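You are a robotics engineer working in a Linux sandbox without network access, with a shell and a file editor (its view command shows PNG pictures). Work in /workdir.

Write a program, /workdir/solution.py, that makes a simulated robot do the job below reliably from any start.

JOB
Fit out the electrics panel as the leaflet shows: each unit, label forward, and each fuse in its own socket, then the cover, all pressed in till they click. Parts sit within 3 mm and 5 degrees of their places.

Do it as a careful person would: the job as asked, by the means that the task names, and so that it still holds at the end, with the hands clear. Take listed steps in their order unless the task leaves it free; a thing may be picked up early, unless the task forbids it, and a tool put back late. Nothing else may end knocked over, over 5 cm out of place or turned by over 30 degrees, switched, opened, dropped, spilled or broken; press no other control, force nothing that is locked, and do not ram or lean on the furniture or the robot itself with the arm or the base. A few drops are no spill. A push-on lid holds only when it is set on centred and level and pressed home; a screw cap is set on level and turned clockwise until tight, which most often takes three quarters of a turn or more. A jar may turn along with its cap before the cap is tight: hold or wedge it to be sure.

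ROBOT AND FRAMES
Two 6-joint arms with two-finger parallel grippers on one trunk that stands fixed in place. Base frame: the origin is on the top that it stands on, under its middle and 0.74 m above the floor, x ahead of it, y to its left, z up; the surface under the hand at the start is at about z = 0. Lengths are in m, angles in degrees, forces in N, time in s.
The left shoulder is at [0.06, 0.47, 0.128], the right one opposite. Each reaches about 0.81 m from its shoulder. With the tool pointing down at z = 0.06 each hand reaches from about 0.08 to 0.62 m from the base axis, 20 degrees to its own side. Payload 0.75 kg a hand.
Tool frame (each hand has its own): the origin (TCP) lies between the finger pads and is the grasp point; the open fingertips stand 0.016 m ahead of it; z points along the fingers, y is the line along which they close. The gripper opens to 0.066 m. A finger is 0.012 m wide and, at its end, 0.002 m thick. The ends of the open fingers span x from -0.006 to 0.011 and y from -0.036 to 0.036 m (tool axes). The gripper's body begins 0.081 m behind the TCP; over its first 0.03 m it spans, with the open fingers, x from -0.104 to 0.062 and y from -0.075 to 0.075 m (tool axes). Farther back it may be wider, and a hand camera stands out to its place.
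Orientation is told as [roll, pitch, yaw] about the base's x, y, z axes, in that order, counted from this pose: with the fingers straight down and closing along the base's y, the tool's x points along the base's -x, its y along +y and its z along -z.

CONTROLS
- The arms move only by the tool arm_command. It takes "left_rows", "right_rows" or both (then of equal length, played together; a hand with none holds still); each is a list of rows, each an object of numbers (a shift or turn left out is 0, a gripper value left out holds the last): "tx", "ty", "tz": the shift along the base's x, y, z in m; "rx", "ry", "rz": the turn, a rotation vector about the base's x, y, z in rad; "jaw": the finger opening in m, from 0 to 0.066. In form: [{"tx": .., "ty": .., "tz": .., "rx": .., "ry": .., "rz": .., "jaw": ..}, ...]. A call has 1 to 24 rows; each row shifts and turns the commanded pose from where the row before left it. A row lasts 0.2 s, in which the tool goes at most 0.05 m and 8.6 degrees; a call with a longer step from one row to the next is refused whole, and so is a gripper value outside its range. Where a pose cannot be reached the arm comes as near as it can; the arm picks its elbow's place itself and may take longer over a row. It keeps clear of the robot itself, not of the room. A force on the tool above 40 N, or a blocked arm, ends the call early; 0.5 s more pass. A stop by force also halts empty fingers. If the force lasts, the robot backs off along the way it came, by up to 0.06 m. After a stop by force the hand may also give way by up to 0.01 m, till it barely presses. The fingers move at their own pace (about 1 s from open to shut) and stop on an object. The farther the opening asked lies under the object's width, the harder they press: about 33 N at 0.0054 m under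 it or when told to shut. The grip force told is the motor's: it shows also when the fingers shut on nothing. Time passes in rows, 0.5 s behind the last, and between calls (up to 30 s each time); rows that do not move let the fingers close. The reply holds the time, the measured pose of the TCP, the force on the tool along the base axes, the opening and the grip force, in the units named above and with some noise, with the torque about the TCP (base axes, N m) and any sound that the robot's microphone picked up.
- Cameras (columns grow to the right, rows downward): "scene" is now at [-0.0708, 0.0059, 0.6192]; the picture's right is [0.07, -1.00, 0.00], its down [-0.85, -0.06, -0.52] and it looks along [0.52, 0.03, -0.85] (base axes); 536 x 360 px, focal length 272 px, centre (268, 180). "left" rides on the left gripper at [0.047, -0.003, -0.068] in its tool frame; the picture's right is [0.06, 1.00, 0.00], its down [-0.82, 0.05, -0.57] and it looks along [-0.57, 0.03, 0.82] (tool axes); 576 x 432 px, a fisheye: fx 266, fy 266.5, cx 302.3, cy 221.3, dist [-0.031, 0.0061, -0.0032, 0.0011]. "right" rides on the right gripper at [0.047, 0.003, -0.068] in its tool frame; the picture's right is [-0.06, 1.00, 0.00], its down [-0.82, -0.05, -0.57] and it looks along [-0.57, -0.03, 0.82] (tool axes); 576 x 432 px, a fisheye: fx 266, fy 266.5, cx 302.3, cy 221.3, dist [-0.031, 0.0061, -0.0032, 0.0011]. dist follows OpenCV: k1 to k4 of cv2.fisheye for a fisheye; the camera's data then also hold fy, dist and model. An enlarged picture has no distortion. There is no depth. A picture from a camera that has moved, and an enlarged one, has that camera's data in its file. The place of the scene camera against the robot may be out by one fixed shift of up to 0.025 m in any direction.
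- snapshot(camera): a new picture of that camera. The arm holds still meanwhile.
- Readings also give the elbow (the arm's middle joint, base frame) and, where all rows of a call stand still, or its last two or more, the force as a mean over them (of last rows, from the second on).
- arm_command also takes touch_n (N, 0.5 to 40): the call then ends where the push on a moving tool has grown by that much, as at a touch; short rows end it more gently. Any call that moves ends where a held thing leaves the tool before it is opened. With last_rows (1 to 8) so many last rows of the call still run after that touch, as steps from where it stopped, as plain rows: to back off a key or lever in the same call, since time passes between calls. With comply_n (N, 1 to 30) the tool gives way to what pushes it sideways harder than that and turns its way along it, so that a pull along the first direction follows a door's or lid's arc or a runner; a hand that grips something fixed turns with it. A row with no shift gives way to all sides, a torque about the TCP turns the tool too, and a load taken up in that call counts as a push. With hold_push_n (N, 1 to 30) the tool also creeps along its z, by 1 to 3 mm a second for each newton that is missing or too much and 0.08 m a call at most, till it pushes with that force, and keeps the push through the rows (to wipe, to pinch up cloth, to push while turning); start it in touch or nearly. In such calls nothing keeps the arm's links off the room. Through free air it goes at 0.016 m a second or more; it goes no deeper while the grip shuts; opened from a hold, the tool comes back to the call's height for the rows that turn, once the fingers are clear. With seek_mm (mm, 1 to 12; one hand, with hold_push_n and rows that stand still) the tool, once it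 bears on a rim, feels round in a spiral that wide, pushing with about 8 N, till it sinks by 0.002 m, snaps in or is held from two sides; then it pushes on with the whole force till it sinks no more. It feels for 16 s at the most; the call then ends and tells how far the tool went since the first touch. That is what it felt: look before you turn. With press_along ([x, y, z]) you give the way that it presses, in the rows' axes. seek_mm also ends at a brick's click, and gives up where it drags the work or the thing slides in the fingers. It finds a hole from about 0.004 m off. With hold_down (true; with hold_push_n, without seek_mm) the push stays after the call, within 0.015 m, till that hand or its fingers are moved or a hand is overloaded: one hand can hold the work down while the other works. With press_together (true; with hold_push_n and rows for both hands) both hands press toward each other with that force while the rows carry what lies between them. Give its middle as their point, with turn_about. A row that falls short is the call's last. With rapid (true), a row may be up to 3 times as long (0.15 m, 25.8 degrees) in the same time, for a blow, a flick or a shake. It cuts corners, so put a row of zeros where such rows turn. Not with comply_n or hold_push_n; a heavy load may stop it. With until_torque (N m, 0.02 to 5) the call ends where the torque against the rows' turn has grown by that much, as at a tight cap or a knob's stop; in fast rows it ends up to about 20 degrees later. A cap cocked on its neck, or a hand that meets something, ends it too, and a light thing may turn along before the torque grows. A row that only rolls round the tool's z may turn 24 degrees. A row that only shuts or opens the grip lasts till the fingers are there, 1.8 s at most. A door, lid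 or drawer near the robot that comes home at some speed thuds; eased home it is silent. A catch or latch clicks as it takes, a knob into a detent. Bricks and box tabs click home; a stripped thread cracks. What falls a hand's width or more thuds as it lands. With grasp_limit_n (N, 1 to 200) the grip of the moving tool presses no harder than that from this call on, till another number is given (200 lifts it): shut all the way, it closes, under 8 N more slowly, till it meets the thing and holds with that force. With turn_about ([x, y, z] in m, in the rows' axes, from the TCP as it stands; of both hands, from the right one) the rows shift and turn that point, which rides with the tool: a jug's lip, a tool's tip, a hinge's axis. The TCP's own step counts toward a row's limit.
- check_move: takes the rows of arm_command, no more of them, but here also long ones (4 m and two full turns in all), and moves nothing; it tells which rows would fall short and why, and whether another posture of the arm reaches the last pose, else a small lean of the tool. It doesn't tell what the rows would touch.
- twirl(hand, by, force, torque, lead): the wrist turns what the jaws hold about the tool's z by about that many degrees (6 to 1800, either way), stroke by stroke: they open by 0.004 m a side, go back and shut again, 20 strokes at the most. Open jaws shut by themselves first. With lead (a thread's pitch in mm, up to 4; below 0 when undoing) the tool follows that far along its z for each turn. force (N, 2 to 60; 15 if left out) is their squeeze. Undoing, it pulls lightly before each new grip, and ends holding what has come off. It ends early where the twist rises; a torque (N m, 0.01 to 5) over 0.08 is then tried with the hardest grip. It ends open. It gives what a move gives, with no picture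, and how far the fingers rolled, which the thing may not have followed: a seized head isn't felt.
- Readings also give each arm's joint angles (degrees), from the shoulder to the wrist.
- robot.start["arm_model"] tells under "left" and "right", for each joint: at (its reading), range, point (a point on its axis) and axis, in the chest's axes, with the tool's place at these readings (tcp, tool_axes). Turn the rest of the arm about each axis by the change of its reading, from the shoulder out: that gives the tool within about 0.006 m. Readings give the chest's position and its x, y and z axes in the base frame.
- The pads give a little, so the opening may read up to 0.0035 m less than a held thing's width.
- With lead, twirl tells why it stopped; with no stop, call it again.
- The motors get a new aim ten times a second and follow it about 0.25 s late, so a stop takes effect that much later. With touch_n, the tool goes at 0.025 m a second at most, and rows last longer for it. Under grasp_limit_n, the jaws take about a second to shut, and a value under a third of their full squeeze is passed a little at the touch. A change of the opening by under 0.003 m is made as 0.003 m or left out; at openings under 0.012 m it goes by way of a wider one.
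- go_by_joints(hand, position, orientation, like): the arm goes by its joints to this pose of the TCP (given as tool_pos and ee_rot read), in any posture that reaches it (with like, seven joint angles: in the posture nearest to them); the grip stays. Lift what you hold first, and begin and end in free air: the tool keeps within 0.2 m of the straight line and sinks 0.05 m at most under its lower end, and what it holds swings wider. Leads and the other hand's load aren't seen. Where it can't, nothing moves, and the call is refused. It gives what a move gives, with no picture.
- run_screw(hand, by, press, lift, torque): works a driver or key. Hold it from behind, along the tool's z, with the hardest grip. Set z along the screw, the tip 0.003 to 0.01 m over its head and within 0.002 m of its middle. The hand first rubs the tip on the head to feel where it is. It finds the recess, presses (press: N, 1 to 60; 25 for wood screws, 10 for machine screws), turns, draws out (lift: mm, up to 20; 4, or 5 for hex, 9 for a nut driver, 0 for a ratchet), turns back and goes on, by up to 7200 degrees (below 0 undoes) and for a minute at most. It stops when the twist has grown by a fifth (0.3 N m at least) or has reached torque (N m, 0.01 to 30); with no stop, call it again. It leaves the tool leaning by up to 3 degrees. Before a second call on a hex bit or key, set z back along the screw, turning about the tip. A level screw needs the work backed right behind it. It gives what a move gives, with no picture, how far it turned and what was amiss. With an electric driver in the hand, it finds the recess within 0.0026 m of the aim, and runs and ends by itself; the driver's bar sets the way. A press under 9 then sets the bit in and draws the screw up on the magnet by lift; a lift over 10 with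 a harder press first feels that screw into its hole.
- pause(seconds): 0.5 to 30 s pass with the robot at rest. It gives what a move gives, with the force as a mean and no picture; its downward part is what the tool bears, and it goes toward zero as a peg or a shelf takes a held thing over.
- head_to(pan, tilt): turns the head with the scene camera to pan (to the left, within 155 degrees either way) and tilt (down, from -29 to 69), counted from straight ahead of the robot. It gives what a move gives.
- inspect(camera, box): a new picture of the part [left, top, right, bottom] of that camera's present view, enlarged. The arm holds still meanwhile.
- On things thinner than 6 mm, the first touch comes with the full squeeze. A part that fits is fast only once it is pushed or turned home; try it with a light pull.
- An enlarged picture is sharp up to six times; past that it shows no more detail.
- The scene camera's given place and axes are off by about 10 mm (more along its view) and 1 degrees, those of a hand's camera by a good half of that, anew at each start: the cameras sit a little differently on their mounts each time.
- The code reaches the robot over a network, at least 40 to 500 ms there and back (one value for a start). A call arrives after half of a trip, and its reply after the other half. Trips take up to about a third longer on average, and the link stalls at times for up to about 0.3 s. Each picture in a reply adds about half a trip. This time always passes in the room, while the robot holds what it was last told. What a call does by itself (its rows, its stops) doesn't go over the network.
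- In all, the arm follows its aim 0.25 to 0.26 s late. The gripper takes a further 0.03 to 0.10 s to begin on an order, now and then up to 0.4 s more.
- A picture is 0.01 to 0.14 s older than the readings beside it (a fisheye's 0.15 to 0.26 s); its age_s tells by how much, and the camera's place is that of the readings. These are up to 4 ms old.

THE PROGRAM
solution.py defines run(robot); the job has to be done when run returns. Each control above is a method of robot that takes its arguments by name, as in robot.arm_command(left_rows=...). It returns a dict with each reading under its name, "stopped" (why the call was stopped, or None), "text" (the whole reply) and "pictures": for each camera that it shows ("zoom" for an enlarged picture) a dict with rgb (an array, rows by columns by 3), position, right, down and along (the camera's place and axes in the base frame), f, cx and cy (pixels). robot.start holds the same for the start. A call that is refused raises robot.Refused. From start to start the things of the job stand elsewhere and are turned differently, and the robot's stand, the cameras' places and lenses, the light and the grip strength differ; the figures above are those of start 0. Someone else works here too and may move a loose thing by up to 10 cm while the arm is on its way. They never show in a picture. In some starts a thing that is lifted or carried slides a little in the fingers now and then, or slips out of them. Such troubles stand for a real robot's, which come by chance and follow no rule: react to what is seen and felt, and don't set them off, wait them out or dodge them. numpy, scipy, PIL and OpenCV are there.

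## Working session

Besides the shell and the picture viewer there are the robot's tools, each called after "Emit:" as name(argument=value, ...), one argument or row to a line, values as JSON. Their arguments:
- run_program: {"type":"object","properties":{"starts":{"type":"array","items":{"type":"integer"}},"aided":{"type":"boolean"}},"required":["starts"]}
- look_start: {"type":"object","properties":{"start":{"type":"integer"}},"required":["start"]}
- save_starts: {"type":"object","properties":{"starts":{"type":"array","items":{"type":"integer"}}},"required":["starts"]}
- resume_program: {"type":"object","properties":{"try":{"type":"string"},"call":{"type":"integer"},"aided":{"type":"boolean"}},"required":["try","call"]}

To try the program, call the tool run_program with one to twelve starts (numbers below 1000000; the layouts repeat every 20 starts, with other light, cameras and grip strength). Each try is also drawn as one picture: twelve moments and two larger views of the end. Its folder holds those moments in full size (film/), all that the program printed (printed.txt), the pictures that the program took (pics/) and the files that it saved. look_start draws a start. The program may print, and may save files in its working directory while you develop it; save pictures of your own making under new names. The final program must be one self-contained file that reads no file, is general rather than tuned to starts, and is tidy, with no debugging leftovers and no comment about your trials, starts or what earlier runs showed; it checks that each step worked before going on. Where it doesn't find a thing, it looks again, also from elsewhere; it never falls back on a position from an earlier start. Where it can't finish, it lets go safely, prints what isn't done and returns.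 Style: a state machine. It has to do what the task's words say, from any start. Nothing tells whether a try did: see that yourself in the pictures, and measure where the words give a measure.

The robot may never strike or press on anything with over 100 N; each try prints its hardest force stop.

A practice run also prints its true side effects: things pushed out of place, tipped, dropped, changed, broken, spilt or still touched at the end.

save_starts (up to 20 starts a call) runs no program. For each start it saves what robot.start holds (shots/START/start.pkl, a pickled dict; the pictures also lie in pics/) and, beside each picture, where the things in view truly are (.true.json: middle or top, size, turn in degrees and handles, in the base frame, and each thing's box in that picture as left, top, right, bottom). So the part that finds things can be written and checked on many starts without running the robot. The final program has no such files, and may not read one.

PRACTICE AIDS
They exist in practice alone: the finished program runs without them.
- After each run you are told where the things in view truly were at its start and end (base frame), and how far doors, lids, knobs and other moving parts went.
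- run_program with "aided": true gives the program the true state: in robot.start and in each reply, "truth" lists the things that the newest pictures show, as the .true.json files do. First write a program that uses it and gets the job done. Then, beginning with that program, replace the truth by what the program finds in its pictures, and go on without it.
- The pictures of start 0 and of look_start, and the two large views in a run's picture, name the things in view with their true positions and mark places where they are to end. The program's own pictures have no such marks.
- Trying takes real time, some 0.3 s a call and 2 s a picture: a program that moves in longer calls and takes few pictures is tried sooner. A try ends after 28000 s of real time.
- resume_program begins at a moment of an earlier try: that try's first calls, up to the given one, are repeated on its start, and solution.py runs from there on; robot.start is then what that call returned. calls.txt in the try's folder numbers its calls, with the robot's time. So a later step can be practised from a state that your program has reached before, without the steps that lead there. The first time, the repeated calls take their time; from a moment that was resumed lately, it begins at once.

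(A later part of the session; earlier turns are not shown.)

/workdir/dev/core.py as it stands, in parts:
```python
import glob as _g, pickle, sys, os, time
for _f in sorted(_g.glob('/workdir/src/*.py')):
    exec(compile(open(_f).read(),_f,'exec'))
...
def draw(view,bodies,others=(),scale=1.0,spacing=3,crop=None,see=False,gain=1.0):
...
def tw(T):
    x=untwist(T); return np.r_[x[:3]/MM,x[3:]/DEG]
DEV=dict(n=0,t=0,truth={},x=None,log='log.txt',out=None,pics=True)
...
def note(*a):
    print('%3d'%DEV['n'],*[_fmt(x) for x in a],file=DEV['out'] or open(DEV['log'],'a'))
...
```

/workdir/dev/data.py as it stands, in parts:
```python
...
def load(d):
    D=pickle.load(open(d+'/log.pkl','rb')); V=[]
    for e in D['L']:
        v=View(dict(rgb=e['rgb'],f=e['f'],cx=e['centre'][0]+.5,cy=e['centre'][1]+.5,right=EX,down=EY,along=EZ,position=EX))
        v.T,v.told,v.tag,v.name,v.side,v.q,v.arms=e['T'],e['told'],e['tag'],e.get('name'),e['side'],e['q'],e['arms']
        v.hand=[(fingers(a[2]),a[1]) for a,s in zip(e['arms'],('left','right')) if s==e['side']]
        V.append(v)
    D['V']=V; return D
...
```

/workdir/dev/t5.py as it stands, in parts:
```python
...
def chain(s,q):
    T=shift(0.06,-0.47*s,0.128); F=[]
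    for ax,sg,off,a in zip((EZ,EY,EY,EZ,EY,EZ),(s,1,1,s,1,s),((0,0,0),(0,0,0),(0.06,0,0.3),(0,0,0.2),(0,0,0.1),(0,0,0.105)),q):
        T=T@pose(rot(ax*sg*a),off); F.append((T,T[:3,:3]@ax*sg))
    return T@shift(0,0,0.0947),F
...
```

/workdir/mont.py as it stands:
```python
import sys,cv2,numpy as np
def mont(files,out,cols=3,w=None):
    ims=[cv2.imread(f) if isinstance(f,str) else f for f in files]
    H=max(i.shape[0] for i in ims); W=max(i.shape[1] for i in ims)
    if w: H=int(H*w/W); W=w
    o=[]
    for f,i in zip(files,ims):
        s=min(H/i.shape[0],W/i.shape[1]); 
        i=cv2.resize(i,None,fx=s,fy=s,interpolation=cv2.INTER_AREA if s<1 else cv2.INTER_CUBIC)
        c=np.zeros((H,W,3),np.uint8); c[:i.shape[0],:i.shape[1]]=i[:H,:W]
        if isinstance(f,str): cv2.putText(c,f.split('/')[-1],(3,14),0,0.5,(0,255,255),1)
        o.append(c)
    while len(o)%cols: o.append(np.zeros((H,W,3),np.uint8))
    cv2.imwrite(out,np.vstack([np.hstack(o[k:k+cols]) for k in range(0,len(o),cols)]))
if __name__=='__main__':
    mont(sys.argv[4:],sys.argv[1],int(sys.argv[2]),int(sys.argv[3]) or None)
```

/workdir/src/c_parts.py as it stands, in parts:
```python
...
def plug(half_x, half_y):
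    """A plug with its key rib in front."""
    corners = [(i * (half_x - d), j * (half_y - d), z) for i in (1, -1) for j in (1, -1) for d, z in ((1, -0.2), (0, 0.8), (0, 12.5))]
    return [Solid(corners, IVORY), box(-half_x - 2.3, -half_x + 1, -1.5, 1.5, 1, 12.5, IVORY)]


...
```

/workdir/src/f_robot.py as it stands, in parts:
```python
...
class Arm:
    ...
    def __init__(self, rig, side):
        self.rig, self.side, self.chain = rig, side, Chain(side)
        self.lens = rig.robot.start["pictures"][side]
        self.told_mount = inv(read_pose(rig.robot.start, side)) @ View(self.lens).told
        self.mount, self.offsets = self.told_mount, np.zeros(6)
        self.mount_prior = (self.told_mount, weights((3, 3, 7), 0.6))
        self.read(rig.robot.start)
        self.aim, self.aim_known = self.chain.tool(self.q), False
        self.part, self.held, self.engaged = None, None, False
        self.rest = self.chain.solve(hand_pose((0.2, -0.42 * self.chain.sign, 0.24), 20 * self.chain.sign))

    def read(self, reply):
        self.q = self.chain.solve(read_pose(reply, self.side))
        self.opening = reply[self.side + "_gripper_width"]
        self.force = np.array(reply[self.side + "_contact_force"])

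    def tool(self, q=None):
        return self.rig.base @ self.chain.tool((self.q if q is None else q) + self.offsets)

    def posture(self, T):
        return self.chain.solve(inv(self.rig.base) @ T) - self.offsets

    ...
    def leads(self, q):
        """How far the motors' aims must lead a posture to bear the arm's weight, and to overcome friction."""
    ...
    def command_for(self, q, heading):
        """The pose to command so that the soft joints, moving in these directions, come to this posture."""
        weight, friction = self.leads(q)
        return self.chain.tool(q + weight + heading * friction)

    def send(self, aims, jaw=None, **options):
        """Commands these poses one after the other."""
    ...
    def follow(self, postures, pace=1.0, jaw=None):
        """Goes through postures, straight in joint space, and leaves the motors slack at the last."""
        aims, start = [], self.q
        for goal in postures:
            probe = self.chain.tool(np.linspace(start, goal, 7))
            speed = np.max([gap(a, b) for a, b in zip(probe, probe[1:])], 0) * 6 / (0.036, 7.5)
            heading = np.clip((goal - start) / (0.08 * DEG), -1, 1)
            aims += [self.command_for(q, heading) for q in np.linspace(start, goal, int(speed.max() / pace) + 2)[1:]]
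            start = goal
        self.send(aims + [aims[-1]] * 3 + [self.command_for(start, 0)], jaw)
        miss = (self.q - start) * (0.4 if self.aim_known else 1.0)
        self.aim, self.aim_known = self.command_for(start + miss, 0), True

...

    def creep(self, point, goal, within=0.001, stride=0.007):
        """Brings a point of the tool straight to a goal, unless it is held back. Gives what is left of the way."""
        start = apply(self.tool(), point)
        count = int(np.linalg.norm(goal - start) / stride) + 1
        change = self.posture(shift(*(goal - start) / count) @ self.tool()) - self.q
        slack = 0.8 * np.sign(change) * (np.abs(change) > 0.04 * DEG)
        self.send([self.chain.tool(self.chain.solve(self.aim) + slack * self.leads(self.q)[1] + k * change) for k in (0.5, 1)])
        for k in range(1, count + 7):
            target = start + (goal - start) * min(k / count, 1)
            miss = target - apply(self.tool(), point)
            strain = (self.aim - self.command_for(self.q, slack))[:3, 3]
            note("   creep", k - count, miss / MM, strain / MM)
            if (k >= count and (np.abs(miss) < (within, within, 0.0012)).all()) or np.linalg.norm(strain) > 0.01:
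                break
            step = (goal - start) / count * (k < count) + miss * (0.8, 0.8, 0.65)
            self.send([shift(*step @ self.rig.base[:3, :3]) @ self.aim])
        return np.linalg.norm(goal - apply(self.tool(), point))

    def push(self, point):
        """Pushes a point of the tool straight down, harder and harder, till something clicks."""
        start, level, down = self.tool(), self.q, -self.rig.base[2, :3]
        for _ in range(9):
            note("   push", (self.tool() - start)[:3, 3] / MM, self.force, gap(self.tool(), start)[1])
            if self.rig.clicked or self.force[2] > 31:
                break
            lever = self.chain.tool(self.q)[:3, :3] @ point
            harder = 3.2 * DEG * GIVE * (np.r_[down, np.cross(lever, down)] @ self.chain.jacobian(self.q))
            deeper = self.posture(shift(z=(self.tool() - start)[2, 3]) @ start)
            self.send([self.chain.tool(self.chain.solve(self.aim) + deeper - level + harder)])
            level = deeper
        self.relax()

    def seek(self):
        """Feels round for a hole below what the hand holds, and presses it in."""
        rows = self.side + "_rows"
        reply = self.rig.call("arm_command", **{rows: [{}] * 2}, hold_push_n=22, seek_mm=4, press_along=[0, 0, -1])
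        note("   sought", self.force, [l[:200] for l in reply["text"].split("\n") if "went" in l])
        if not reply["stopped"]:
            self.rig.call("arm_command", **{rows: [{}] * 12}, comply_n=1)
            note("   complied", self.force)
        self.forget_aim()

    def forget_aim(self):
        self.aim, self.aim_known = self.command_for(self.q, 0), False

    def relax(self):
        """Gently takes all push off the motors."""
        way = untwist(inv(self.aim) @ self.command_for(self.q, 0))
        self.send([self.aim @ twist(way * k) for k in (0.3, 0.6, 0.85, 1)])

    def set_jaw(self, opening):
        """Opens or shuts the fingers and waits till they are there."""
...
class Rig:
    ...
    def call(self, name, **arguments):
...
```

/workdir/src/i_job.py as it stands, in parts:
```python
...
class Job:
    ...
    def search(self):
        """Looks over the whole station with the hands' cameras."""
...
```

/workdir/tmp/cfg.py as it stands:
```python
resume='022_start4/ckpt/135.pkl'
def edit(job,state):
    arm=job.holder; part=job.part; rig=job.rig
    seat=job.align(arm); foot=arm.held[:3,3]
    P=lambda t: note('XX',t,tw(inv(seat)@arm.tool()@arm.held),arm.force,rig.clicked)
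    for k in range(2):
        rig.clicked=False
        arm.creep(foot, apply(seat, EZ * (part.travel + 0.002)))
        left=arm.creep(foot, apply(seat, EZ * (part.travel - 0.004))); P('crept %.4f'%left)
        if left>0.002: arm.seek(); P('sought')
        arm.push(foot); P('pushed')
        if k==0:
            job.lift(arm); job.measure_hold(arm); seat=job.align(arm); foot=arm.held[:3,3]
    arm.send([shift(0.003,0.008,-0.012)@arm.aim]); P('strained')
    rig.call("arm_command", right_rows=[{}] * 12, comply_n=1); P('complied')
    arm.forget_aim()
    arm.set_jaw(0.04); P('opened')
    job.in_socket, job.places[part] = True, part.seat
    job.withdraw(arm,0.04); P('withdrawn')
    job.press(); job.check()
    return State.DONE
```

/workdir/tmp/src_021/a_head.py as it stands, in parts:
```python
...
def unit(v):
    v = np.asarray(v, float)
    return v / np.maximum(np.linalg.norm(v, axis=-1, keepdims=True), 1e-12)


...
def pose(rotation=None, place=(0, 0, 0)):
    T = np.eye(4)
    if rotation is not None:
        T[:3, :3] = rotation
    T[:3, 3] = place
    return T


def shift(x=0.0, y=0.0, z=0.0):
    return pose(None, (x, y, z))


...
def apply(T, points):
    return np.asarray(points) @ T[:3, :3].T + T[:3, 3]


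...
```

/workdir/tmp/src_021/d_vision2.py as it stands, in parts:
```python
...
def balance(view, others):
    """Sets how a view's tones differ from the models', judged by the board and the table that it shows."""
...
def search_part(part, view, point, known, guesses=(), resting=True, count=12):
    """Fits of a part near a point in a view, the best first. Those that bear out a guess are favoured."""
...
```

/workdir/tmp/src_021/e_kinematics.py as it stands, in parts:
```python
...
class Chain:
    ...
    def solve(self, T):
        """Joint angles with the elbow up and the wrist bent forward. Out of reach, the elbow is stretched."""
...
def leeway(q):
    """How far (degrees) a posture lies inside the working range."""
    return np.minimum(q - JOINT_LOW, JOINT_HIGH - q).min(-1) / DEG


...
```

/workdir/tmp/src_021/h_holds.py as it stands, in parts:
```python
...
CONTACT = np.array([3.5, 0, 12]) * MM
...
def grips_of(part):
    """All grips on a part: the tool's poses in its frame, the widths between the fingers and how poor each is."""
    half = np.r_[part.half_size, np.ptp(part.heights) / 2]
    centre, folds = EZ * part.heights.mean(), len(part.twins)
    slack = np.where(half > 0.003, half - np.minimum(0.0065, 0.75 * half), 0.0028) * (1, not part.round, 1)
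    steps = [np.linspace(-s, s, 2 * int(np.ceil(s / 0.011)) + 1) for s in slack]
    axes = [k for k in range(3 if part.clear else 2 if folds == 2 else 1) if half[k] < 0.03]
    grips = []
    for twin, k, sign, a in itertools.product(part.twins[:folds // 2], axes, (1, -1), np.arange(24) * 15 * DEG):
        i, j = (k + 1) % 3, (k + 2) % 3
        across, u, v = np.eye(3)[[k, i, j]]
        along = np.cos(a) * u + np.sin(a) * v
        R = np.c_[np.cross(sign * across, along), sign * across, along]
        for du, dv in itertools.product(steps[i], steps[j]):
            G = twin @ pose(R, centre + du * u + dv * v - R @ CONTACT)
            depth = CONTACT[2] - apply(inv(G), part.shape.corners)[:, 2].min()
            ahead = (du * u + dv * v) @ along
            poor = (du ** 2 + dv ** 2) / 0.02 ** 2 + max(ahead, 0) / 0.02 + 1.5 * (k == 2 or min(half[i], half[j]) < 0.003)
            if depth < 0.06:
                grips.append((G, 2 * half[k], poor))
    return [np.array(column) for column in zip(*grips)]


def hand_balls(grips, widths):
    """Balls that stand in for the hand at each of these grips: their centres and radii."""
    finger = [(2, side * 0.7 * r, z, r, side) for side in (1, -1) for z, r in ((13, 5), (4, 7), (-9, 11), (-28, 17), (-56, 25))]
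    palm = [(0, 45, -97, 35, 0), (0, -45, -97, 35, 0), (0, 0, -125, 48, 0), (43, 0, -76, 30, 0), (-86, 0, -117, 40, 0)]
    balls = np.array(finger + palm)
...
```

```bash
cd /workdir && python - <<'E'
p='src/f_robot.py'; s=open(p).read()
a=s.index('    def creep(self'); b=s.index('    def push(self')
s=s[:a]+'''    def creep(self, point, goal, within=0.001, stride=0.007):
        """Brings a point of the tool straight to a goal, unless it is held back. Gives what is left of the way."""
        start = apply(self.tool(), point)
        count, way = int(np.linalg.norm(goal - start) / stride) + 1, unit(goal - start)
        change = self.posture(shift(*(goal - start) / count) @ self.tool()) - self.q
        lead = 0.8 * np.sign(change) * (np.abs(change) > 0.04 * DEG)
        first, self.lead = self.chain.solve(self.aim) + (lead - self.lead) * self.leads(self.q)[1], lead
        self.send([self.chain.tool(first + k * change) for k in (0.5, 1)])
        for k in range(1, count + 7):
            miss = start + (goal - start) * min(k / count, 1) - apply(self.tool(), point)
            strain = (self.aim - self.command_for(self.q, lead))[:3, 3]
            note("   creep", k - count, miss / MM, strain / MM)
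            miss -= way * min(miss @ way, 0) * (k >= count)
            if (k >= count and np.abs(miss).max() < within) or np.linalg.norm(strain) > 0.01:
                break
            self.send([shift(*((goal - start) / count * (k < count) + 0.75 * miss) @ self.rig.base[:3, :3]) @ self.aim])
        return np.linalg.norm(goal - apply(self.tool(), point) if k < count else miss)

'''+s[b:]
s=s.replace('''            self.rig.call("arm_command", **{rows: [{}] * 12}, comply_n=1)
            note("   complied", self.force)
''','''            # A stop at a touch takes off the push that a fruitless search leaves behind.
            self.rig.call("arm_command", **{rows: [{"tz": -0.002}] * 8}, touch_n=2)
            note("   touched", self.force)
''')
s=s.replace("self.aim, self.aim_known = self.command_for(self.q, 0), False","self.aim, self.aim_known, self.lead = self.command_for(self.q, 0), False, 0")
s=s.replace("self.aim, self.aim_known = self.chain.tool(self.q), False","self.aim, self.aim_known, self.lead = self.chain.tool(self.q), False, 0")
s=s.replace("self.aim, self.aim_known = self.command_for(start + miss, 0), True","self.aim, self.aim_known, self.lead = self.command_for(start + miss, 0), True, 0")
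s=s.replace("for k in (0.3, 0.6, 0.85, 1)])\n","for k in (0.3, 0.6, 0.85, 1)])\n        self.lead = 0\n")
s=s.replace("def creep(self, point, goal, within=0.001,","def creep(self, point, goal, within=0.0011,")
open(p,'w').write(s)
E
sed -i 's/rig.call("arm_command", right_rows=\[{}\] \* 12, comply_n=1)/rig.call("arm_command", right_rows=[{"tz":-0.002}] * 8, touch_n=2)/; s/job.press(); job.check()/pass/; s/^    seat=job.align(arm); foot/    arm.lead=0; rig.other(arm).lead=0; seat=job.align(arm); foot/' tmp/cfg.py
```

```text
(no output)
```

Emit:
resume_program(
  try="022_start4",
  call=135,
  aided=true,
)

```text
start 4: the program ran to its end; ended at 374 s after 43 calls; force stops 0; side effects: none; picture: runs/024_start4/film.png
truly, at the start (base frame, m): ignition unit middle [0.274, -0.224, 0.042], turned 123.0 degrees; voltage regulator middle [0.417, 0.062, 0.026], turned -163.0 degrees; starter relay middle [0.282, 0.329, 0.014], turned 145.0 degrees; flasher relay middle [0.186, -0.055, 0.029], turned 171.0 degrees; red fuse middle [0.214, -0.16, 0.029], turned -90.0 degrees; blue fuse middle [0.279, 0.165, 0.029], turned -90.0 degrees; yellow fuse middle [0.214, -0.205, 0.029], turned -90.0 degrees; fuse cover middle [0.156, 0.197, 0.026], turned -107.0 degrees; electrics panel middle [0.295, 0.0, 0.034], turned -90.0 degrees; electrics board middle [0.294, 0.0, 0.014], turned -90.0 degrees; electrics leaflet middle [0.577, 0.027, 0.133], turned -90.0 degrees
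truly, at the end (base frame, m): ignition unit middle [0.324, 0.063, 0.069], turned -90.0 degrees; voltage regulator middle [0.324, -0.013, 0.067], turned -90.0 degrees; starter relay middle [0.282, 0.329, 0.014], turned 145.0 degrees; flasher relay middle [0.185, -0.054, 0.029], turned 171.0 degrees; red fuse middle [0.214, -0.16, 0.029], turned -90.0 degrees; yellow fuse middle [0.214, -0.205, 0.029], turned -90.0 degrees; fuse cover middle [0.156, 0.197, 0.026], turned -107.0 degrees; electrics panel middle [0.295, 0.001, 0.034], turned -90.0 degrees; electrics board middle [0.294, 0.0, 0.014], turned -90.0 degrees; electrics leaflet middle [0.577, 0.027, 0.133], turned -90.0 degrees
Not done: voltage regulator, starter relay, flasher relay, red fuse, blue fuse, yellow fuse, fuse cover
```

```bash
cd /workdir; cat runs/024_start4/log.txt | grep -v "slid\|truth\|hold\|seat" | cut -c1-150
```

```text
139 align [-2.14 0.07 42 -0.32 0.09 -0.14]
142 align [0.06 0.10 23 0.05 0.28 0.22]
143    creep -1 [-0.52 0.22 -0.69] [-0.46 0.29 -0.96]
144    creep 0 [-0.86 -0.23 -0.71] [-1.11 0.06 -1.47]
145    creep 0 [-0.96 0.32 0.10] [-1.98 0.35 -1.38]
145 XX crept 0.0010 [0.96 -0.32 7.90 0.15 -0.03 0.16] [3.20 5.80 0.30] False
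145    push [0.00 0.00 0.00] [3.20 5.80 0.30] 0.00
146    push [-0.61 0.11 -0.40] [1.70 1.60 1.40] 0.11
147    push [-0.73 -0.08 -1.04] [2.50 2.70 1.90] 0.24
148    push [-0.94 -0.27 -3.44] [3.10 4.00 4.20] 0.30
149    push [-0.81 -0.25 -6.47] [-0.20 -1.60 3.10] 0.33
150    push [-0.82 -0.35 -6.67] [0.90 -1.00 14] 0.42
151    push [-0.81 -0.35 -6.71] [4.60 4.70 20] 0.40
152    push [-0.80 -0.15 -6.68] [0.00 -2.20 15] 0.42
153    TEXT heard: snap
153    push [-0.49 -0.25 -7.38] [3.70 6.20 23] 0.47
154 XX pushed [0.43 0.02 0.23 0.25 -0.19 -0.22] [-1.00 -1.60 -4.70] True
155    TEXT heard: pop
159 align [0.16 -0.85 42 -0.02 0.05 -0.12]
162 align [-0.75 0.84 21 -0.08 0.17 0.01]
163    creep -1 [-1.16 -0.27 -1.58] [-0.31 -0.52 -1.19]
164    creep 0 [-0.38 0.25 -0.45] [-0.46 -0.36 -1.24]
165    creep 0 [-0.59 0.06 -0.32] [-0.98 -0.21 -1.46]
165 XX crept 0.0007 [0.59 -0.06 8.32 0.22 -0.04 -0.05] [0.20 0.60 0.80] False
165    push [0.00 0.00 0.00] [0.20 0.60 0.80] 0.00
166    push [-0.72 -0.67 -2.24] [1.50 1.50 2.90] 0.11
167    push [-0.30 -0.66 -7.16] [1.90 1.30 3.50] 0.57
168    push [-0.29 -0.65 -7.57] [3.70 5.40 18] 0.27
169    push [-0.19 -0.45 -7.51] [3.40 3.40 19] 0.26
170    push [-0.09 -0.26 -7.41] [-3.40 -8.80 14] 0.25
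171    push [-0.09 -0.36 -7.41] [2.40 0.70 22] 0.26
172    TEXT heard: snap
172    push [0.11 -0.76 -8.37] [-4.20 -8.50 19] 0.35
173 XX pushed [0.52 -0.46 -0.47 0.01 -0.04 -0.22] [-5.40 -9.40 -11] True
174 XX strained [0.30 -0.60 -0.31 -0.69 0.35 -0.17] [-15 -27 4.40] True
175    TEXT stopped in row 3 (right hand): the force on the tool changed by as much as was asked; the commanded pose now lies on the row's line, as fa
175 XX complied [0.47 -0.71 -0.42 -0.69 0.25 -0.17] [1.00 3.70 2.10] True
176 XX opened [-0.27 -0.41 -0.57 -0.60 0.45 -0.19] [3.00 4.00 0.90] True
178 XX withdrawn [-0.26 0.07 49 -1.21 0.77 -0.19] [0.40 -0.10 -1.20] True
```

```bash
cd /workdir && cat dev/t16.py; cat dev/data.py | head -40
```

```text
# planner on the true layouts
from data import *
import glob
from multiprocessing import Pool
class R: start=pickle.load(open('/workdir/shots/0/start.pkl','rb'))
def one(r):
    import io; DEV['out']=io.StringIO()
    D=load(r); rig=Rig(R); rig.base=D['W']
    for a in rig.arms: a.q=a.rest
    lf=D['truth'].get('electrics leaflet',dict(centre=(0.27-D['W'][0,3],0,0)))['centre']
    room=FIXTURES+[(LEAFLET,shift(lf[0]+D['W'][0,3]-0.09,lf[1]))]+[(s,rig.base) for s in TRUNK]
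    places={}
    for part in PARTS:
        v=[v for v in D['V'] if v.tag=='szoom' and v.name==part.name][0]; balance(v,room[2:])
        T=search_part(part,v,apply(D['W'],D['truth'][part.name]['centre']),room)[0].T
        if part.clear and T[2,2]<-0.5: T=T@shift(*part.middle)@turn(EY,180)@shift(*-part.middle)
        places[part]=T
    out=[]
    for part in PARTS:
        t=time.time(); T=places.pop(part); obs=room+[(p.shape,P) for p,P in places.items()]
        c,h=min([plan_holds(rig,part,T@tw_,None,obs,[]) for tw_ in ([HERE] if part.keyed else part.twins)],key=lambda x:x[0])
        out.append('%.1f %s %.0fs'%(c,''.join(x.arm.side[0] for x in h),time.time()-t)); places[part]=part.seat
    print(r[-3:],' | '.join(out),flush=True)
    return DEV['out'].getvalue()
runs=[r for r in sorted(glob.glob('/workdir/runs/01[23]_*')) if os.path.exists(r+'/log.pkl')][:int(sys.argv[1])]
cv2.setNumThreads(1)
with Pool(2) as P: open('/workdir/tmp/o.txt','w').write('\n'.join(P.map(one,runs,1)))
from core import *
def load(d):
    D=pickle.load(open(d+'/log.pkl','rb')); V=[]
    for e in D['L']:
        v=View(dict(rgb=e['rgb'],f=e['f'],cx=e['centre'][0]+.5,cy=e['centre'][1]+.5,right=EX,down=EY,along=EZ,position=EX))
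        v.T,v.told,v.tag,v.name,v.side,v.q,v.arms=e['T'],e['told'],e['tag'],e.get('name'),e['side'],e['q'],e['arms']
        v.hand=[(fingers(a[2]),a[1]) for a,s in zip(e['arms'],('left','right')) if s==e['side']]
        V.append(v)
    D['V']=V; return D
def bgr(v,g=1): return np.clip(v.rgb[:,:,::-1]*g,0,255).astype(np.uint8)
```

```bash
cd /workdir && export OMP_NUM_THREADS=1 OPENBLAS_NUM_THREADS=1; time python dev/t16.py 20
```

```text
101 1.4 rl 1s | 2.3 lr 1s | 1.5 lr 1s | 1.7 rl 1s | -0.1 r 1s | -0.1 l 1s | -0.0 r 1s | 0.4 l 2s
102 1.4 rl 1s | 1.9 lr 1s | 1.8 lr 0s | 2.2 rl 1s | -0.1 r 1s | -0.1 l 1s | -0.1 r 2s | 0.7 l 3s
103 1.4 rl 1s | 1.4 lr 1s | 1.9 lr 0s | inf  0s | -0.1 r 2s | -0.1 l 1s | -0.0 r 1s | 0.4 l 2s
105 1.4 rl 1s | 2.9 lr 2s | 1.5 lr 0s | 1.6 rl 0s | -0.0 r 1s | -0.1 l 1s | -0.0 r 1s | 0.9 r 3s
106 2.3 rl 1s | 2.1 lr 1s | 1.8 lr 0s | 2.0 rl 0s | -0.1 r 1s | 1.4 l 2s | -0.0 r 2s | 1.0 l 1s
107 2.4 rl 1s | 4.1 rl 2s | 1.8 lr 0s | 1.5 rl 0s | -0.1 r 1s | -0.1 l 1s | -0.0 r 1s | 0.4 l 2s
108 1.4 rl 1s | 1.4 lr 1s | 1.5 lr 0s | 2.5 rl 1s | -0.0 r 1s | -0.1 l 1s | -0.0 r 1s | 0.4 l 1s
109 1.4 rl 1s | 1.8 lr 1s | 2.7 rl 1s | 1.8 rl 0s | -0.1 r 1s | -0.1 l 1s | -0.0 r 1s | 0.4 l 2s
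110 1.5 rl 1s | 1.5 lr 1s | 1.8 lr 1s | 1.4 rl 0s | -0.1 r 1s | -0.1 l 1s | -0.0 r 1s | 0.9 l 2s
111 1.8 lr 1s | 1.5 lr 1s | 2.2 lr 1s | 2.7 rl 0s | -0.1 r 1s | 0.9 l 2s | -0.0 r 1s | 4.3 lr 2s
112 1.4 rl 1s | 1.5 rl 1s | 1.8 lr 1s | 2.7 rl 1s | -0.1 r 1s | -0.0 l 1s | -0.0 r 1s | 0.4 l 2s
100 1.5 rl 1s | 1.8 rl 1s | 1.8 lr 0s | 3.5 rl 0s | -0.0 r 1s | 1.4 l 2s | -0.0 r 1s | 1.0 l 2s
113 1.6 rl 1s | 1.5 lr 1s | 1.5 lr 0s | 1.5 rl 0s | -0.0 r 1s | -0.1 l 1s | -0.0 r 1s | 0.5 l 3s
114 1.4 rl 1s | 1.9 lr 1s | 1.8 lr 1s | 1.9 rl 1s | -0.1 r 1s | -0.1 l 1s | -0.0 r 2s | 0.5 l 3s
115 3.5 rl 1s | 1.4 lr 1s | 1.8 lr 0s | inf  0s | -0.0 r 1s | -0.1 l 1s | -0.0 r 1s | 0.9 l 2s
116 3.1 lr 1s | 1.7 lr 1s | 2.3 lr 1s | 3.0 rl 1s | -0.1 r 1s | 1.4 l 2s | -0.0 r 1s | 1.0 l 1s
117 1.5 rl 1s | 1.5 lr 1s | 3.3 lr 2s | 1.6 rl 0s | -0.1 r 2s | -0.1 l 1s | -0.0 r 1s | 0.4 l 3s
118 1.4 rl 1s | 1.4 lr 1s | 2.4 lr 1s | 1.4 rl 1s | -0.0 r 2s | -0.0 l 1s | -0.0 r 1s | 0.4 l 2s
119 1.4 rl 1s | 1.7 lr 1s | 3.5 rl 1s | 1.7 rl 0s | -0.1 r 1s | 1.4 l 2s | -0.0 r 1s | 1.0 l 2s
real	3m8.008s
user	5m28.345s
sys	0m3.847s
```

```bash
cd /workdir && cat > dev/t27.py <<'E'
from data import *
import glob
class R: start=pickle.load(open('/workdir/shots/0/start.pkl','rb'))
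DEV['out']=sys.stdout
for r in ('runs/012_start103','runs/013_start115'):
    D=load(r); rig=Rig(R); rig.base=D['W']; part=PARTS[3]
    print(D['truth'][part.name]['centre'],D['truth'][part.name]['tilt'],tw(D['W']))
    v=[v for v in D['V'] if v.tag=='szoom' and v.name==part.name][0]; balance(v,FIXTURES[2:])
    T=search_part(part,v,apply(D['W'],D['truth'][part.name]['centre']),FIXTURES)[0].T; print(T)
    grips,widths,poor=grips_of(part)
    for arm in rig.arms:
        P=T@grips; lean=np.arccos(-P[:,2,2])/DEG
        L=np.array([leeway(arm.posture(X)) for X in (P,P@shift(z=-STANDOFF),shift(z=0.04)@P)])
        for k in np.argsort(-L.min(0)+100*(lean>65))[:4]: print(arm.side,lean[k].round(),L[:,k],arm.posture(P[k])/DEG)
    cv2.imwrite('tmp/%s.jpg'%r[-3:],draw(v,[(part.shape,T)]))
E
python dev/t27.py; python mont.py tmp/m.jpg 2 600 tmp/103.jpg tmp/115.jpg
```

```text
[0.451, -0.124, 0.015] 90 [-294.5    0.     0.     0.     0.     0. ]
[[-0.98 -0.18 -0.02  0.16]
 [-0.02 -0.    1.   -0.15]
 [-0.18  0.98 -0.    0.01]
 [ 0.    0.    0.    1.  ]]
left 61.0 [11.83 15.74 14.92] [  46.94   54.17   63.02   77.49   31.72 -107.18]
left 61.0 [11.56 15.95 14.87] [46.6  54.44 63.75 79.01 31.81 70.84]
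left 46.0 [11.47 16.09 14.64] [ 49.47  54.53  54.47  37.88  34.9  111.49]
left 46.0 [11.04 16.75 14.05] [ 49.86  54.96  52.63  36.4   35.79 -66.53]
right 60.0 [31.86 36.67 32.84] [ 22.34  34.14 105.94  89.35  50.55  35.35]
right 11.0 [31.54 31.85 32.52] [ 43.41  34.07  80.27  -8.47  58.17 136.46]
right 60.0 [31.43 35.83 32.  ] [ 23.57  34.57 105.02  89.88  49.76  35.99]
right 11.0 [31.06 36.24 33.95] [ 44.01  34.94  78.69  -8.49  58.94 -43.03]
[0.449, -0.142, 0.015] 90 [-294.5    0.     0.     0.     0.     0. ]
[[-1.   -0.04  0.04  0.16]
 [ 0.04  0.01  1.   -0.16]
 [-0.04  1.   -0.01  0.01]
 [ 0.    0.    0.    1.  ]]
left 43.0 [10.9  10.14 13.74] [ 58.31  55.1   51.17 -11.51  31.2  144.7 ]
left 43.0 [10.   11.4  12.67] [ 58.8   56.    48.78 -11.65  32.74 -34.98]
left 43.0 [ 8.56 11.77 11.2 ] [ 58.84  57.44  46.53 -11.44  33.55 144.78]
left 43.0 [ 7.48 13.1   9.91] [ 59.32  58.52  43.79 -11.53  35.27 -34.98]
right 15.0 [34.8  40.91 38.09] [ 36.71  31.04  85.58  12.27  52.8  -57.85]
right 15.0 [34.49 40.47 37.64] [ 36.96  31.51  85.13  12.22  52.73 122.42]
right 15.0 [34.22 41.27 39.19] [ 35.8   30.02  87.37  12.59  52.22 -59.04]
right 15.0 [34.14 41.12 38.74] [ 36.06  30.48  86.95  12.54  52.14 121.22]
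```

View /workdir/tmp/m.jpg

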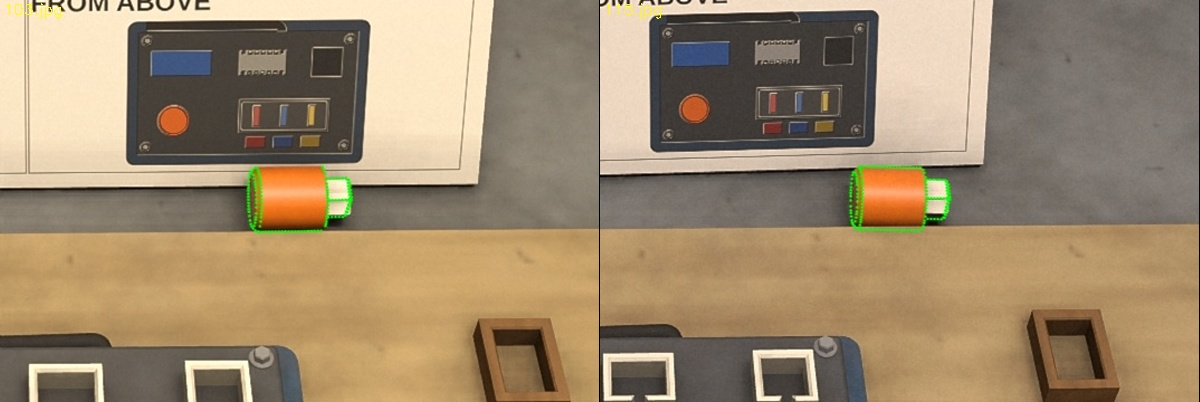

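```bash
cd /workdir && python - <<'E'
p='src/h_holds.py'; s=open(p).read()
s=s.replace('''                grips.append((G, 2 * half[k], poor))
''','''                grips.append((G, 2 * half[k], poor))
    if part.keyed:
        # As a last resort, a unit that lies can be taken between its top and the end of its plug.
        for sign, a in itertools.product((1, -1), np.arange(24) * 15 * DEG):
            along = np.array([np.cos(a), np.sin(a), 0])
            R = np.c_[np.cross(sign * EZ, along), sign * EZ, along]
            grips.append((pose(R, EZ * part.heights[1] / 2 - R @ CONTACT), part.heights[1], 5.0))
''')
open(p,'w').write(s)
E
sed -i "s/runs=\[r for r in sorted(glob.glob('\/workdir\/runs\/01\[23\]_\*')) if os.path.exists(r+'\/log.pkl')\]\[:int(sys.argv\[1\])\]/runs=[r for r in sorted(glob.glob('\/workdir\/runs\/01[23]_*')) if os.path.exists(r+'\/log.pkl') and (len(sys.argv)<2 or r[-3:] in sys.argv)]/" dev/t16.py
export OMP_NUM_THREADS=1 OPENBLAS_NUM_THREADS=1; python dev/t16.py 103 115; grep flasher tmp/o.txt | cut -c1-250
cat > dev/build.py <<'E'
"""Concatenates src/*.py into the final program, without the lines that only log."""
import ast,glob,re,sys
text=''.join(open(f).read() for f in sorted(glob.glob('/workdir/src/*.py')))
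tree=ast.parse(text); drop=set()
for n in ast.walk(tree):
    if isinstance(n,ast.Expr) and isinstance(n.value,ast.Call) and getattr(n.value.func,'id','').startswith('note'):
        drop|=set(range(n.lineno,n.end_lineno+1))
out='\n'.join(l for k,l in enumerate(text.split('\n'),1) if k not in drop)
out=re.sub(r'\n{4,}','\n\n\n',out)
ast.parse(out); assert not re.search(r'\bnote',out)
names={n.id for n in ast.walk(ast.parse(out)) if isinstance(n,ast.Name) and isinstance(n.ctx,ast.Load)}|{n.attr for n in ast.walk(ast.parse(out)) if isinstance(n,ast.Attribute) and isinstance(n.ctx,ast.Load)}
for n in ast.walk(ast.parse(out)):
    if isinstance(n,(ast.FunctionDef,ast.ClassDef)) and n.name not in names and not n.name.startswith('__'): print('unused def',n.name,end='; ')
    if isinstance(n,ast.Name) and isinstance(n.ctx,ast.Store) and n.id not in names and n.id!='_': print('unused name',n.id,end='; ')
    if isinstance(n,ast.Attribute) and isinstance(n.ctx,ast.Store) and n.attr not in names: print('unused attr',n.attr,end='; ')
    if isinstance(n,ast.alias) and (n.asname or n.name) not in names: print('unused import',n.name,end='; ')
open(sys.argv[1],'w').write(out); print(len(out.split('\n')),'lines')
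E
python dev/build.py tmp/final.py
```

```text
103 1.4 rl 1s | 1.4 lr 1s | 1.9 lr 0s | 7.8 rl 1s | -0.1 r 1s | -0.1 l 1s | -0.0 r 1s | 0.4 l 2s
115 3.5 rl 2s | 1.4 lr 1s | 1.8 lr 0s | 6.6 rl 1s | -0.0 r 1s | -0.1 l 1s | -0.0 r 1s | 0.9 l 2s
  0 plan flasher relay 7.82 107 0.89 -0.11 [5.00 0.00] ((right [-0.71 0.71 0.00] [-0.00 -0.00 -1.00] [0.00 0.00 22]) (left [0.00 -0.00 -1.00] [0.87 0.50 0.00] [0.00 0.00 28]))
  0 plan flasher relay 6.59 100 -0.15 -0.30 [5.00 0.00] ((right [-0.00 -1.00 0.00] [-0.00 -0.00 -1.00] [0.00 0.00 22]) (left [0.00 -0.00 -1.00] [-1.00 0.00 0.00] [0.00 0.00 28]))
unused def set_up; unused def choose; unused def find; unused def search; unused def pick; unused def inspect; unused def hand_over; unused def press; unused def put_down; unused def recover; unused def finish; unused attr unobstructed; 2039 lines
```

```bash
cd /workdir && sed -i '/self.unobstructed/d' src/d_vision.py && echo > tmp/cfg.py; cat > dev/rep.sh <<'E'
#!/bin/bash
# short report of runs: troubles, odd texts, presses, searches
for d in runs/$1_start*; do
  echo "## $d: $(tail -1 $d/printed.txt | cut -c1-150) | $(grep '=====' $d/log.txt | tail -1 | cut -c1-70)"
  grep -E "TROUBLE|Traceback|Error|===== (PRESS|SEARCH|PUT_DOWN)|heard: (pop|thud)|touched|in\? False" $d/log.txt | cut -c1-${2:-140} | head -${3:-14}
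done
E
chmod +x dev/rep.sh
```

```text
(no output)
```

Emit:
run_program(
  starts=[3,15,16,17,11,6],
  aided=true,
)

```text
start 3: the program did not end by itself; ended at 454 s after 223 calls; force stops 0; side effects: none; picture: runs/025_start3/film.png
truly, at the start (base frame, m): ignition unit middle [0.304, -0.298, 0.026], turned -119.0 degrees; voltage regulator middle [0.424, 0.124, 0.026], turned -180.0 degrees; starter relay middle [0.419, 0.045, 0.028], turned -125.0 degrees; flasher relay middle [0.451, -0.124, 0.015], turned 1.0 degrees; red fuse middle [0.214, -0.16, 0.029], turned -90.0 degrees; blue fuse middle [0.279, 0.165, 0.029], turned -90.0 degrees; yellow fuse middle [0.214, -0.205, 0.029], turned -90.0 degrees; fuse cover middle [0.376, 0.292, 0.026], turned -87.0 degrees; electrics panel middle [0.295, 0.0, 0.034], turned -90.0 degrees; electrics board middle [0.294, 0.0, 0.014], turned -90.0 degrees; electrics leaflet middle [0.564, 0.0, 0.133], turned -90.0 degrees
truly, at the end (base frame, m): ignition unit middle [0.324, 0.062, 0.069], turned -90.0 degrees; voltage regulator middle [0.324, -0.014, 0.067], turned -90.0 degrees; starter relay middle [0.419, 0.045, 0.028], turned -125.0 degrees; flasher relay middle [0.451, -0.124, 0.015], turned 1.0 degrees; red fuse middle [0.214, -0.16, 0.029], turned -90.0 degrees; blue fuse middle [0.279, 0.165, 0.029], turned -90.0 degrees; yellow fuse middle [0.214, -0.205, 0.029], turned -90.0 degrees; fuse cover middle [0.376, 0.292, 0.026], turned -87.0 degrees; electrics leaflet middle [0.564, 0.0, 0.133], turned -90.0 degrees; electrics panel middle [0.295, 0.0, 0.034], turned -90.0 degrees; electrics board middle [0.294, 0.0, 0.014], turned -90.0 degrees
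set_up: the left camera doesn't find the panel
set_up: the left camera doesn't find the panel

start 15: the program ran to its end; ended at 793 s after 439 calls; force stops 0; side effects: none; picture: runs/025_start15/film.png
truly, at the start (base frame, m): ignition unit middle [0.137, -0.039, 0.021], turned -13.0 degrees; voltage regulator middle [0.18, 0.089, 0.026], turned -129.0 degrees; starter relay middle [0.4, 0.224, 0.028], turned -148.0 degrees; flasher relay middle [0.449, -0.143, 0.015], turned -2.0 degrees; red fuse middle [0.214, -0.16, 0.029], turned -90.0 degrees; blue fuse middle [0.279, 0.165, 0.029], turned -90.0 degrees; yellow fuse middle [0.214, -0.205, 0.029], turned -90.0 degrees; fuse cover middle [0.145, 0.214, 0.024], turned 129.0 degrees; electrics panel middle [0.295, 0.0, 0.034], turned -90.0 degrees; electrics board middle [0.294, 0.0, 0.014], turned -90.0 degrees; electrics leaflet middle [0.57, 0.024, 0.133], turned -89.0 degrees
truly, at the end (base frame, m): ignition unit middle [0.324, 0.062, 0.069], turned -90.0 degrees; voltage regulator middle [0.324, -0.014, 0.067], turned -90.0 degrees; starter relay middle [0.324, -0.074, 0.061], turned -90.0 degrees; flasher relay middle [0.268, 0.068, 0.063], turned -90.0 degrees; red fuse middle [0.273, -0.01, 0.055], turned -90.0 degrees; blue fuse middle [0.272, -0.036, 0.055], turned -90.0 degrees; yellow fuse middle [0.273, -0.062, 0.055], turned -90.0 degrees; fuse cover middle [0.272, -0.036, 0.057], turned 91.0 degrees
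All parts are in.

start 16: the program ran to its end; ended at 908 s after 488 calls; force stops 0; side effects: none; picture: runs/025_start16/film.png
truly, at the start (base frame, m): ignition unit middle [0.456, 0.077, 0.026], turned 123.0 degrees; voltage regulator middle [0.224, -0.016, 0.026], turned 38.0 degrees; starter relay middle [0.358, 0.317, 0.02], turned 81.0 degrees; flasher relay middle [0.179, -0.114, 0.022], turned -162.0 degrees; red fuse middle [0.264, -0.16, 0.029], turned -90.0 degrees; blue fuse middle [0.329, 0.165, 0.029], turned -90.0 degrees; yellow fuse middle [0.264, -0.205, 0.029], turned -90.0 degrees; fuse cover middle [0.447, 0.278, 0.026], turned -25.0 degrees; electrics panel middle [0.345, 0.0, 0.034], turned -90.0 degrees; electrics board middle [0.344, 0.0, 0.014], turned -90.0 degrees; electrics leaflet middle [0.616, -0.077, 0.133], turned -88.0 degrees
truly, at the end (base frame, m): ignition unit middle [0.375, 0.062, 0.069], turned -90.0 degrees; voltage regulator middle [0.375, -0.014, 0.067], turned -90.0 degrees; starter relay middle [0.375, -0.074, 0.061], turned -90.0 degrees; flasher relay middle [0.319, 0.068, 0.063], turned -90.0 degrees; red fuse middle [0.323, -0.01, 0.055], turned -90.0 degrees; blue fuse middle [0.323, -0.036, 0.055], turned -91.0 degrees; yellow fuse middle [0.323, -0.062, 0.055], turned -90.0 degrees; fuse cover middle [0.323, -0.036, 0.057], turned 90.0 degrees
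hand_over: the right camera doesn't find the voltage regulator
All parts are in.

start 17: the program ran to its end; ended at 905 s after 502 calls; force stops 0; side effects: none; picture: runs/025_start17/film.png
truly, at the start (base frame, m): ignition unit middle [0.143, -0.092, 0.023], turned -119.0 degrees; voltage regulator middle [0.175, 0.022, 0.026], turned -176.0 degrees; starter relay middle [0.463, 0.21, 0.02], turned 5.0 degrees; flasher relay middle [0.394, -0.265, 0.029], turned 34.0 degrees; red fuse middle [0.214, -0.16, 0.029], turned -90.0 degrees; blue fuse middle [0.279, 0.165, 0.029], turned -90.0 degrees; yellow fuse middle [0.214, -0.205, 0.029], turned -90.0 degrees; fuse cover middle [0.211, 0.247, 0.026], turned 66.0 degrees; electrics panel middle [0.295, 0.0, 0.034], turned -90.0 degrees; electrics board middle [0.294, 0.0, 0.014], turned -90.0 degrees; electrics leaflet middle [0.576, 0.018, 0.133], turned -91.0 degrees
truly, at the end (base frame, m): ignition unit middle [0.324, 0.062, 0.069], turned -90.0 degrees; voltage regulator middle [0.324, -0.014, 0.067], turned -90.0 degrees; starter relay middle [0.324, -0.074, 0.061], turned -90.0 degrees; flasher relay middle [0.268, 0.068, 0.063], turned -90.0 degrees; red fuse middle [0.273, -0.01, 0.055], turned -90.0 degrees; blue fuse middle [0.273, -0.036, 0.055], turned -90.0 degrees; yellow fuse middle [0.272, -0.062, 0.055], turned -89.0 degrees; fuse cover middle [0.272, -0.036, 0.057], turned 90.0 degrees
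insert: the ignition unit has slid in the fingers
insert: the voltage regulator has slid in the fingers
pick: the left arm was stopped: stopped in row 8 (left hand): the held thing left the tool; the commanded pose is now the measured one
All parts are in.

start 11: the program did not end by itself; ended at 154 s after 55 calls; force stops 0; side effects: none; picture: runs/025_start11/film.png
truly, at the start (base frame, m): ignition unit middle [0.411, 0.093, 0.026], turned 100.0 degrees; voltage regulator middle [0.284, 0.308, 0.023], turned -179.0 degrees; starter relay middle [0.471, 0.213, 0.014], turned -8.0 degrees; flasher relay middle [0.304, -0.228, 0.029], turned 47.0 degrees; red fuse middle [0.214, -0.16, 0.029], turned -90.0 degrees; blue fuse middle [0.279, 0.165, 0.029], turned -90.0 degrees; yellow fuse middle [0.214, -0.205, 0.029], turned -90.0 degrees; fuse cover middle [0.112, 0.074, 0.017], turned 76.0 degrees; electrics panel middle [0.295, 0.0, 0.034], turned -90.0 degrees; electrics board middle [0.294, 0.0, 0.014], turned -90.0 degrees; electrics leaflet middle [0.566, -0.019, 0.133], turned -90.0 degrees
truly, at the end (base frame, m): ignition unit middle [0.411, 0.093, 0.026], turned 100.0 degrees; voltage regulator middle [0.284, 0.308, 0.023], turned -179.0 degrees; starter relay middle [0.471, 0.213, 0.014], turned -8.0 degrees; flasher relay middle [0.304, -0.228, 0.029], turned 47.0 degrees; red fuse middle [0.214, -0.16, 0.029], turned -90.0 degrees; blue fuse middle [0.279, 0.165, 0.029], turned -90.0 degrees; yellow fuse middle [0.214, -0.205, 0.029], turned -90.0 degrees; fuse cover middle [0.112, 0.074, 0.017], turned 76.0 degrees; electrics panel middle [0.295, 0.0, 0.034], turned -90.0 degrees; electrics board middle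 [0.294, 0.0, 0.014], turned -90.0 degrees; electrics leaflet middle [0.566, -0.019, 0.133], turned -90.0 degrees

start 6: the program ran to its end; ended at 873 s after 482 calls; force stops 0; side effects: none; picture: runs/025_start6/film.png
truly, at the start (base frame, m): ignition unit middle [0.454, -0.201, 0.026], turned 178.0 degrees; voltage regulator middle [0.418, 0.313, 0.021], turned -73.0 degrees; starter relay middle [0.456, 0.238, 0.028], turned 54.0 degrees; flasher relay middle [0.447, -0.279, 0.029], turned 78.0 degrees; red fuse middle [0.264, -0.16, 0.029], turned -90.0 degrees; blue fuse middle [0.329, 0.165, 0.029], turned -90.0 degrees; yellow fuse middle [0.264, -0.205, 0.029], turned -90.0 degrees; fuse cover middle [0.249, 0.278, 0.026], turned 135.0 degrees; electrics panel middle [0.345, 0.0, 0.034], turned -90.0 degrees; electrics board middle [0.344, 0.0, 0.014], turned -90.0 degrees; electrics leaflet middle [0.621, 0.064, 0.133], turned -92.0 degrees
truly, at the end (base frame, m): ignition unit middle [0.374, 0.062, 0.069], turned -90.0 degrees; voltage regulator middle [0.374, -0.014, 0.067], turned -90.0 degrees; starter relay middle [0.374, -0.074, 0.061], turned -90.0 degrees; flasher relay middle [0.318, 0.068, 0.063], turned -90.0 degrees; red fuse middle [0.323, -0.01, 0.055], turned -89.0 degrees; blue fuse middle [0.322, -0.036, 0.056], turned -90.0 degrees; yellow fuse middle [0.323, -0.062, 0.055], turned -89.0 degrees; fuse cover middle [0.322, -0.036, 0.057], turned 90.0 degrees
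All parts are in.
```

```bash
cd /workdir; dev/rep.sh 025
```

```text
## runs/025_start11:  |  51 ===== PICK ignition unit 82.40 real 228
## runs/025_start15: All parts are in. | 439 ===== FINISH fuse cover 792.50 real 945
## runs/025_start16: All parts are in. | 488 ===== FINISH fuse cover 907.30 real 1085
160 TROUBLE the right camera doesn't find the voltage regulator
## runs/025_start17: All parts are in. | 502 ===== FINISH fuse cover 904.50 real 1055
 93 TROUBLE the ignition unit has slid in the fingers
178 TROUBLE the voltage regulator has slid in the fingers
449 TROUBLE the left arm was stopped: stopped in row 8 (left hand): the held thing left the tool; the commanded pose is now the measured one
## runs/025_start3: set_up: the left camera doesn't find the panel | 221 ===== PICK starter relay 442.50 real 555
 20 TROUBLE the left camera doesn't find the panel
 40 TROUBLE the left camera doesn't find the panel
## runs/025_start6: All parts are in. | 482 ===== FINISH fuse cover 872.50 real 1029
```

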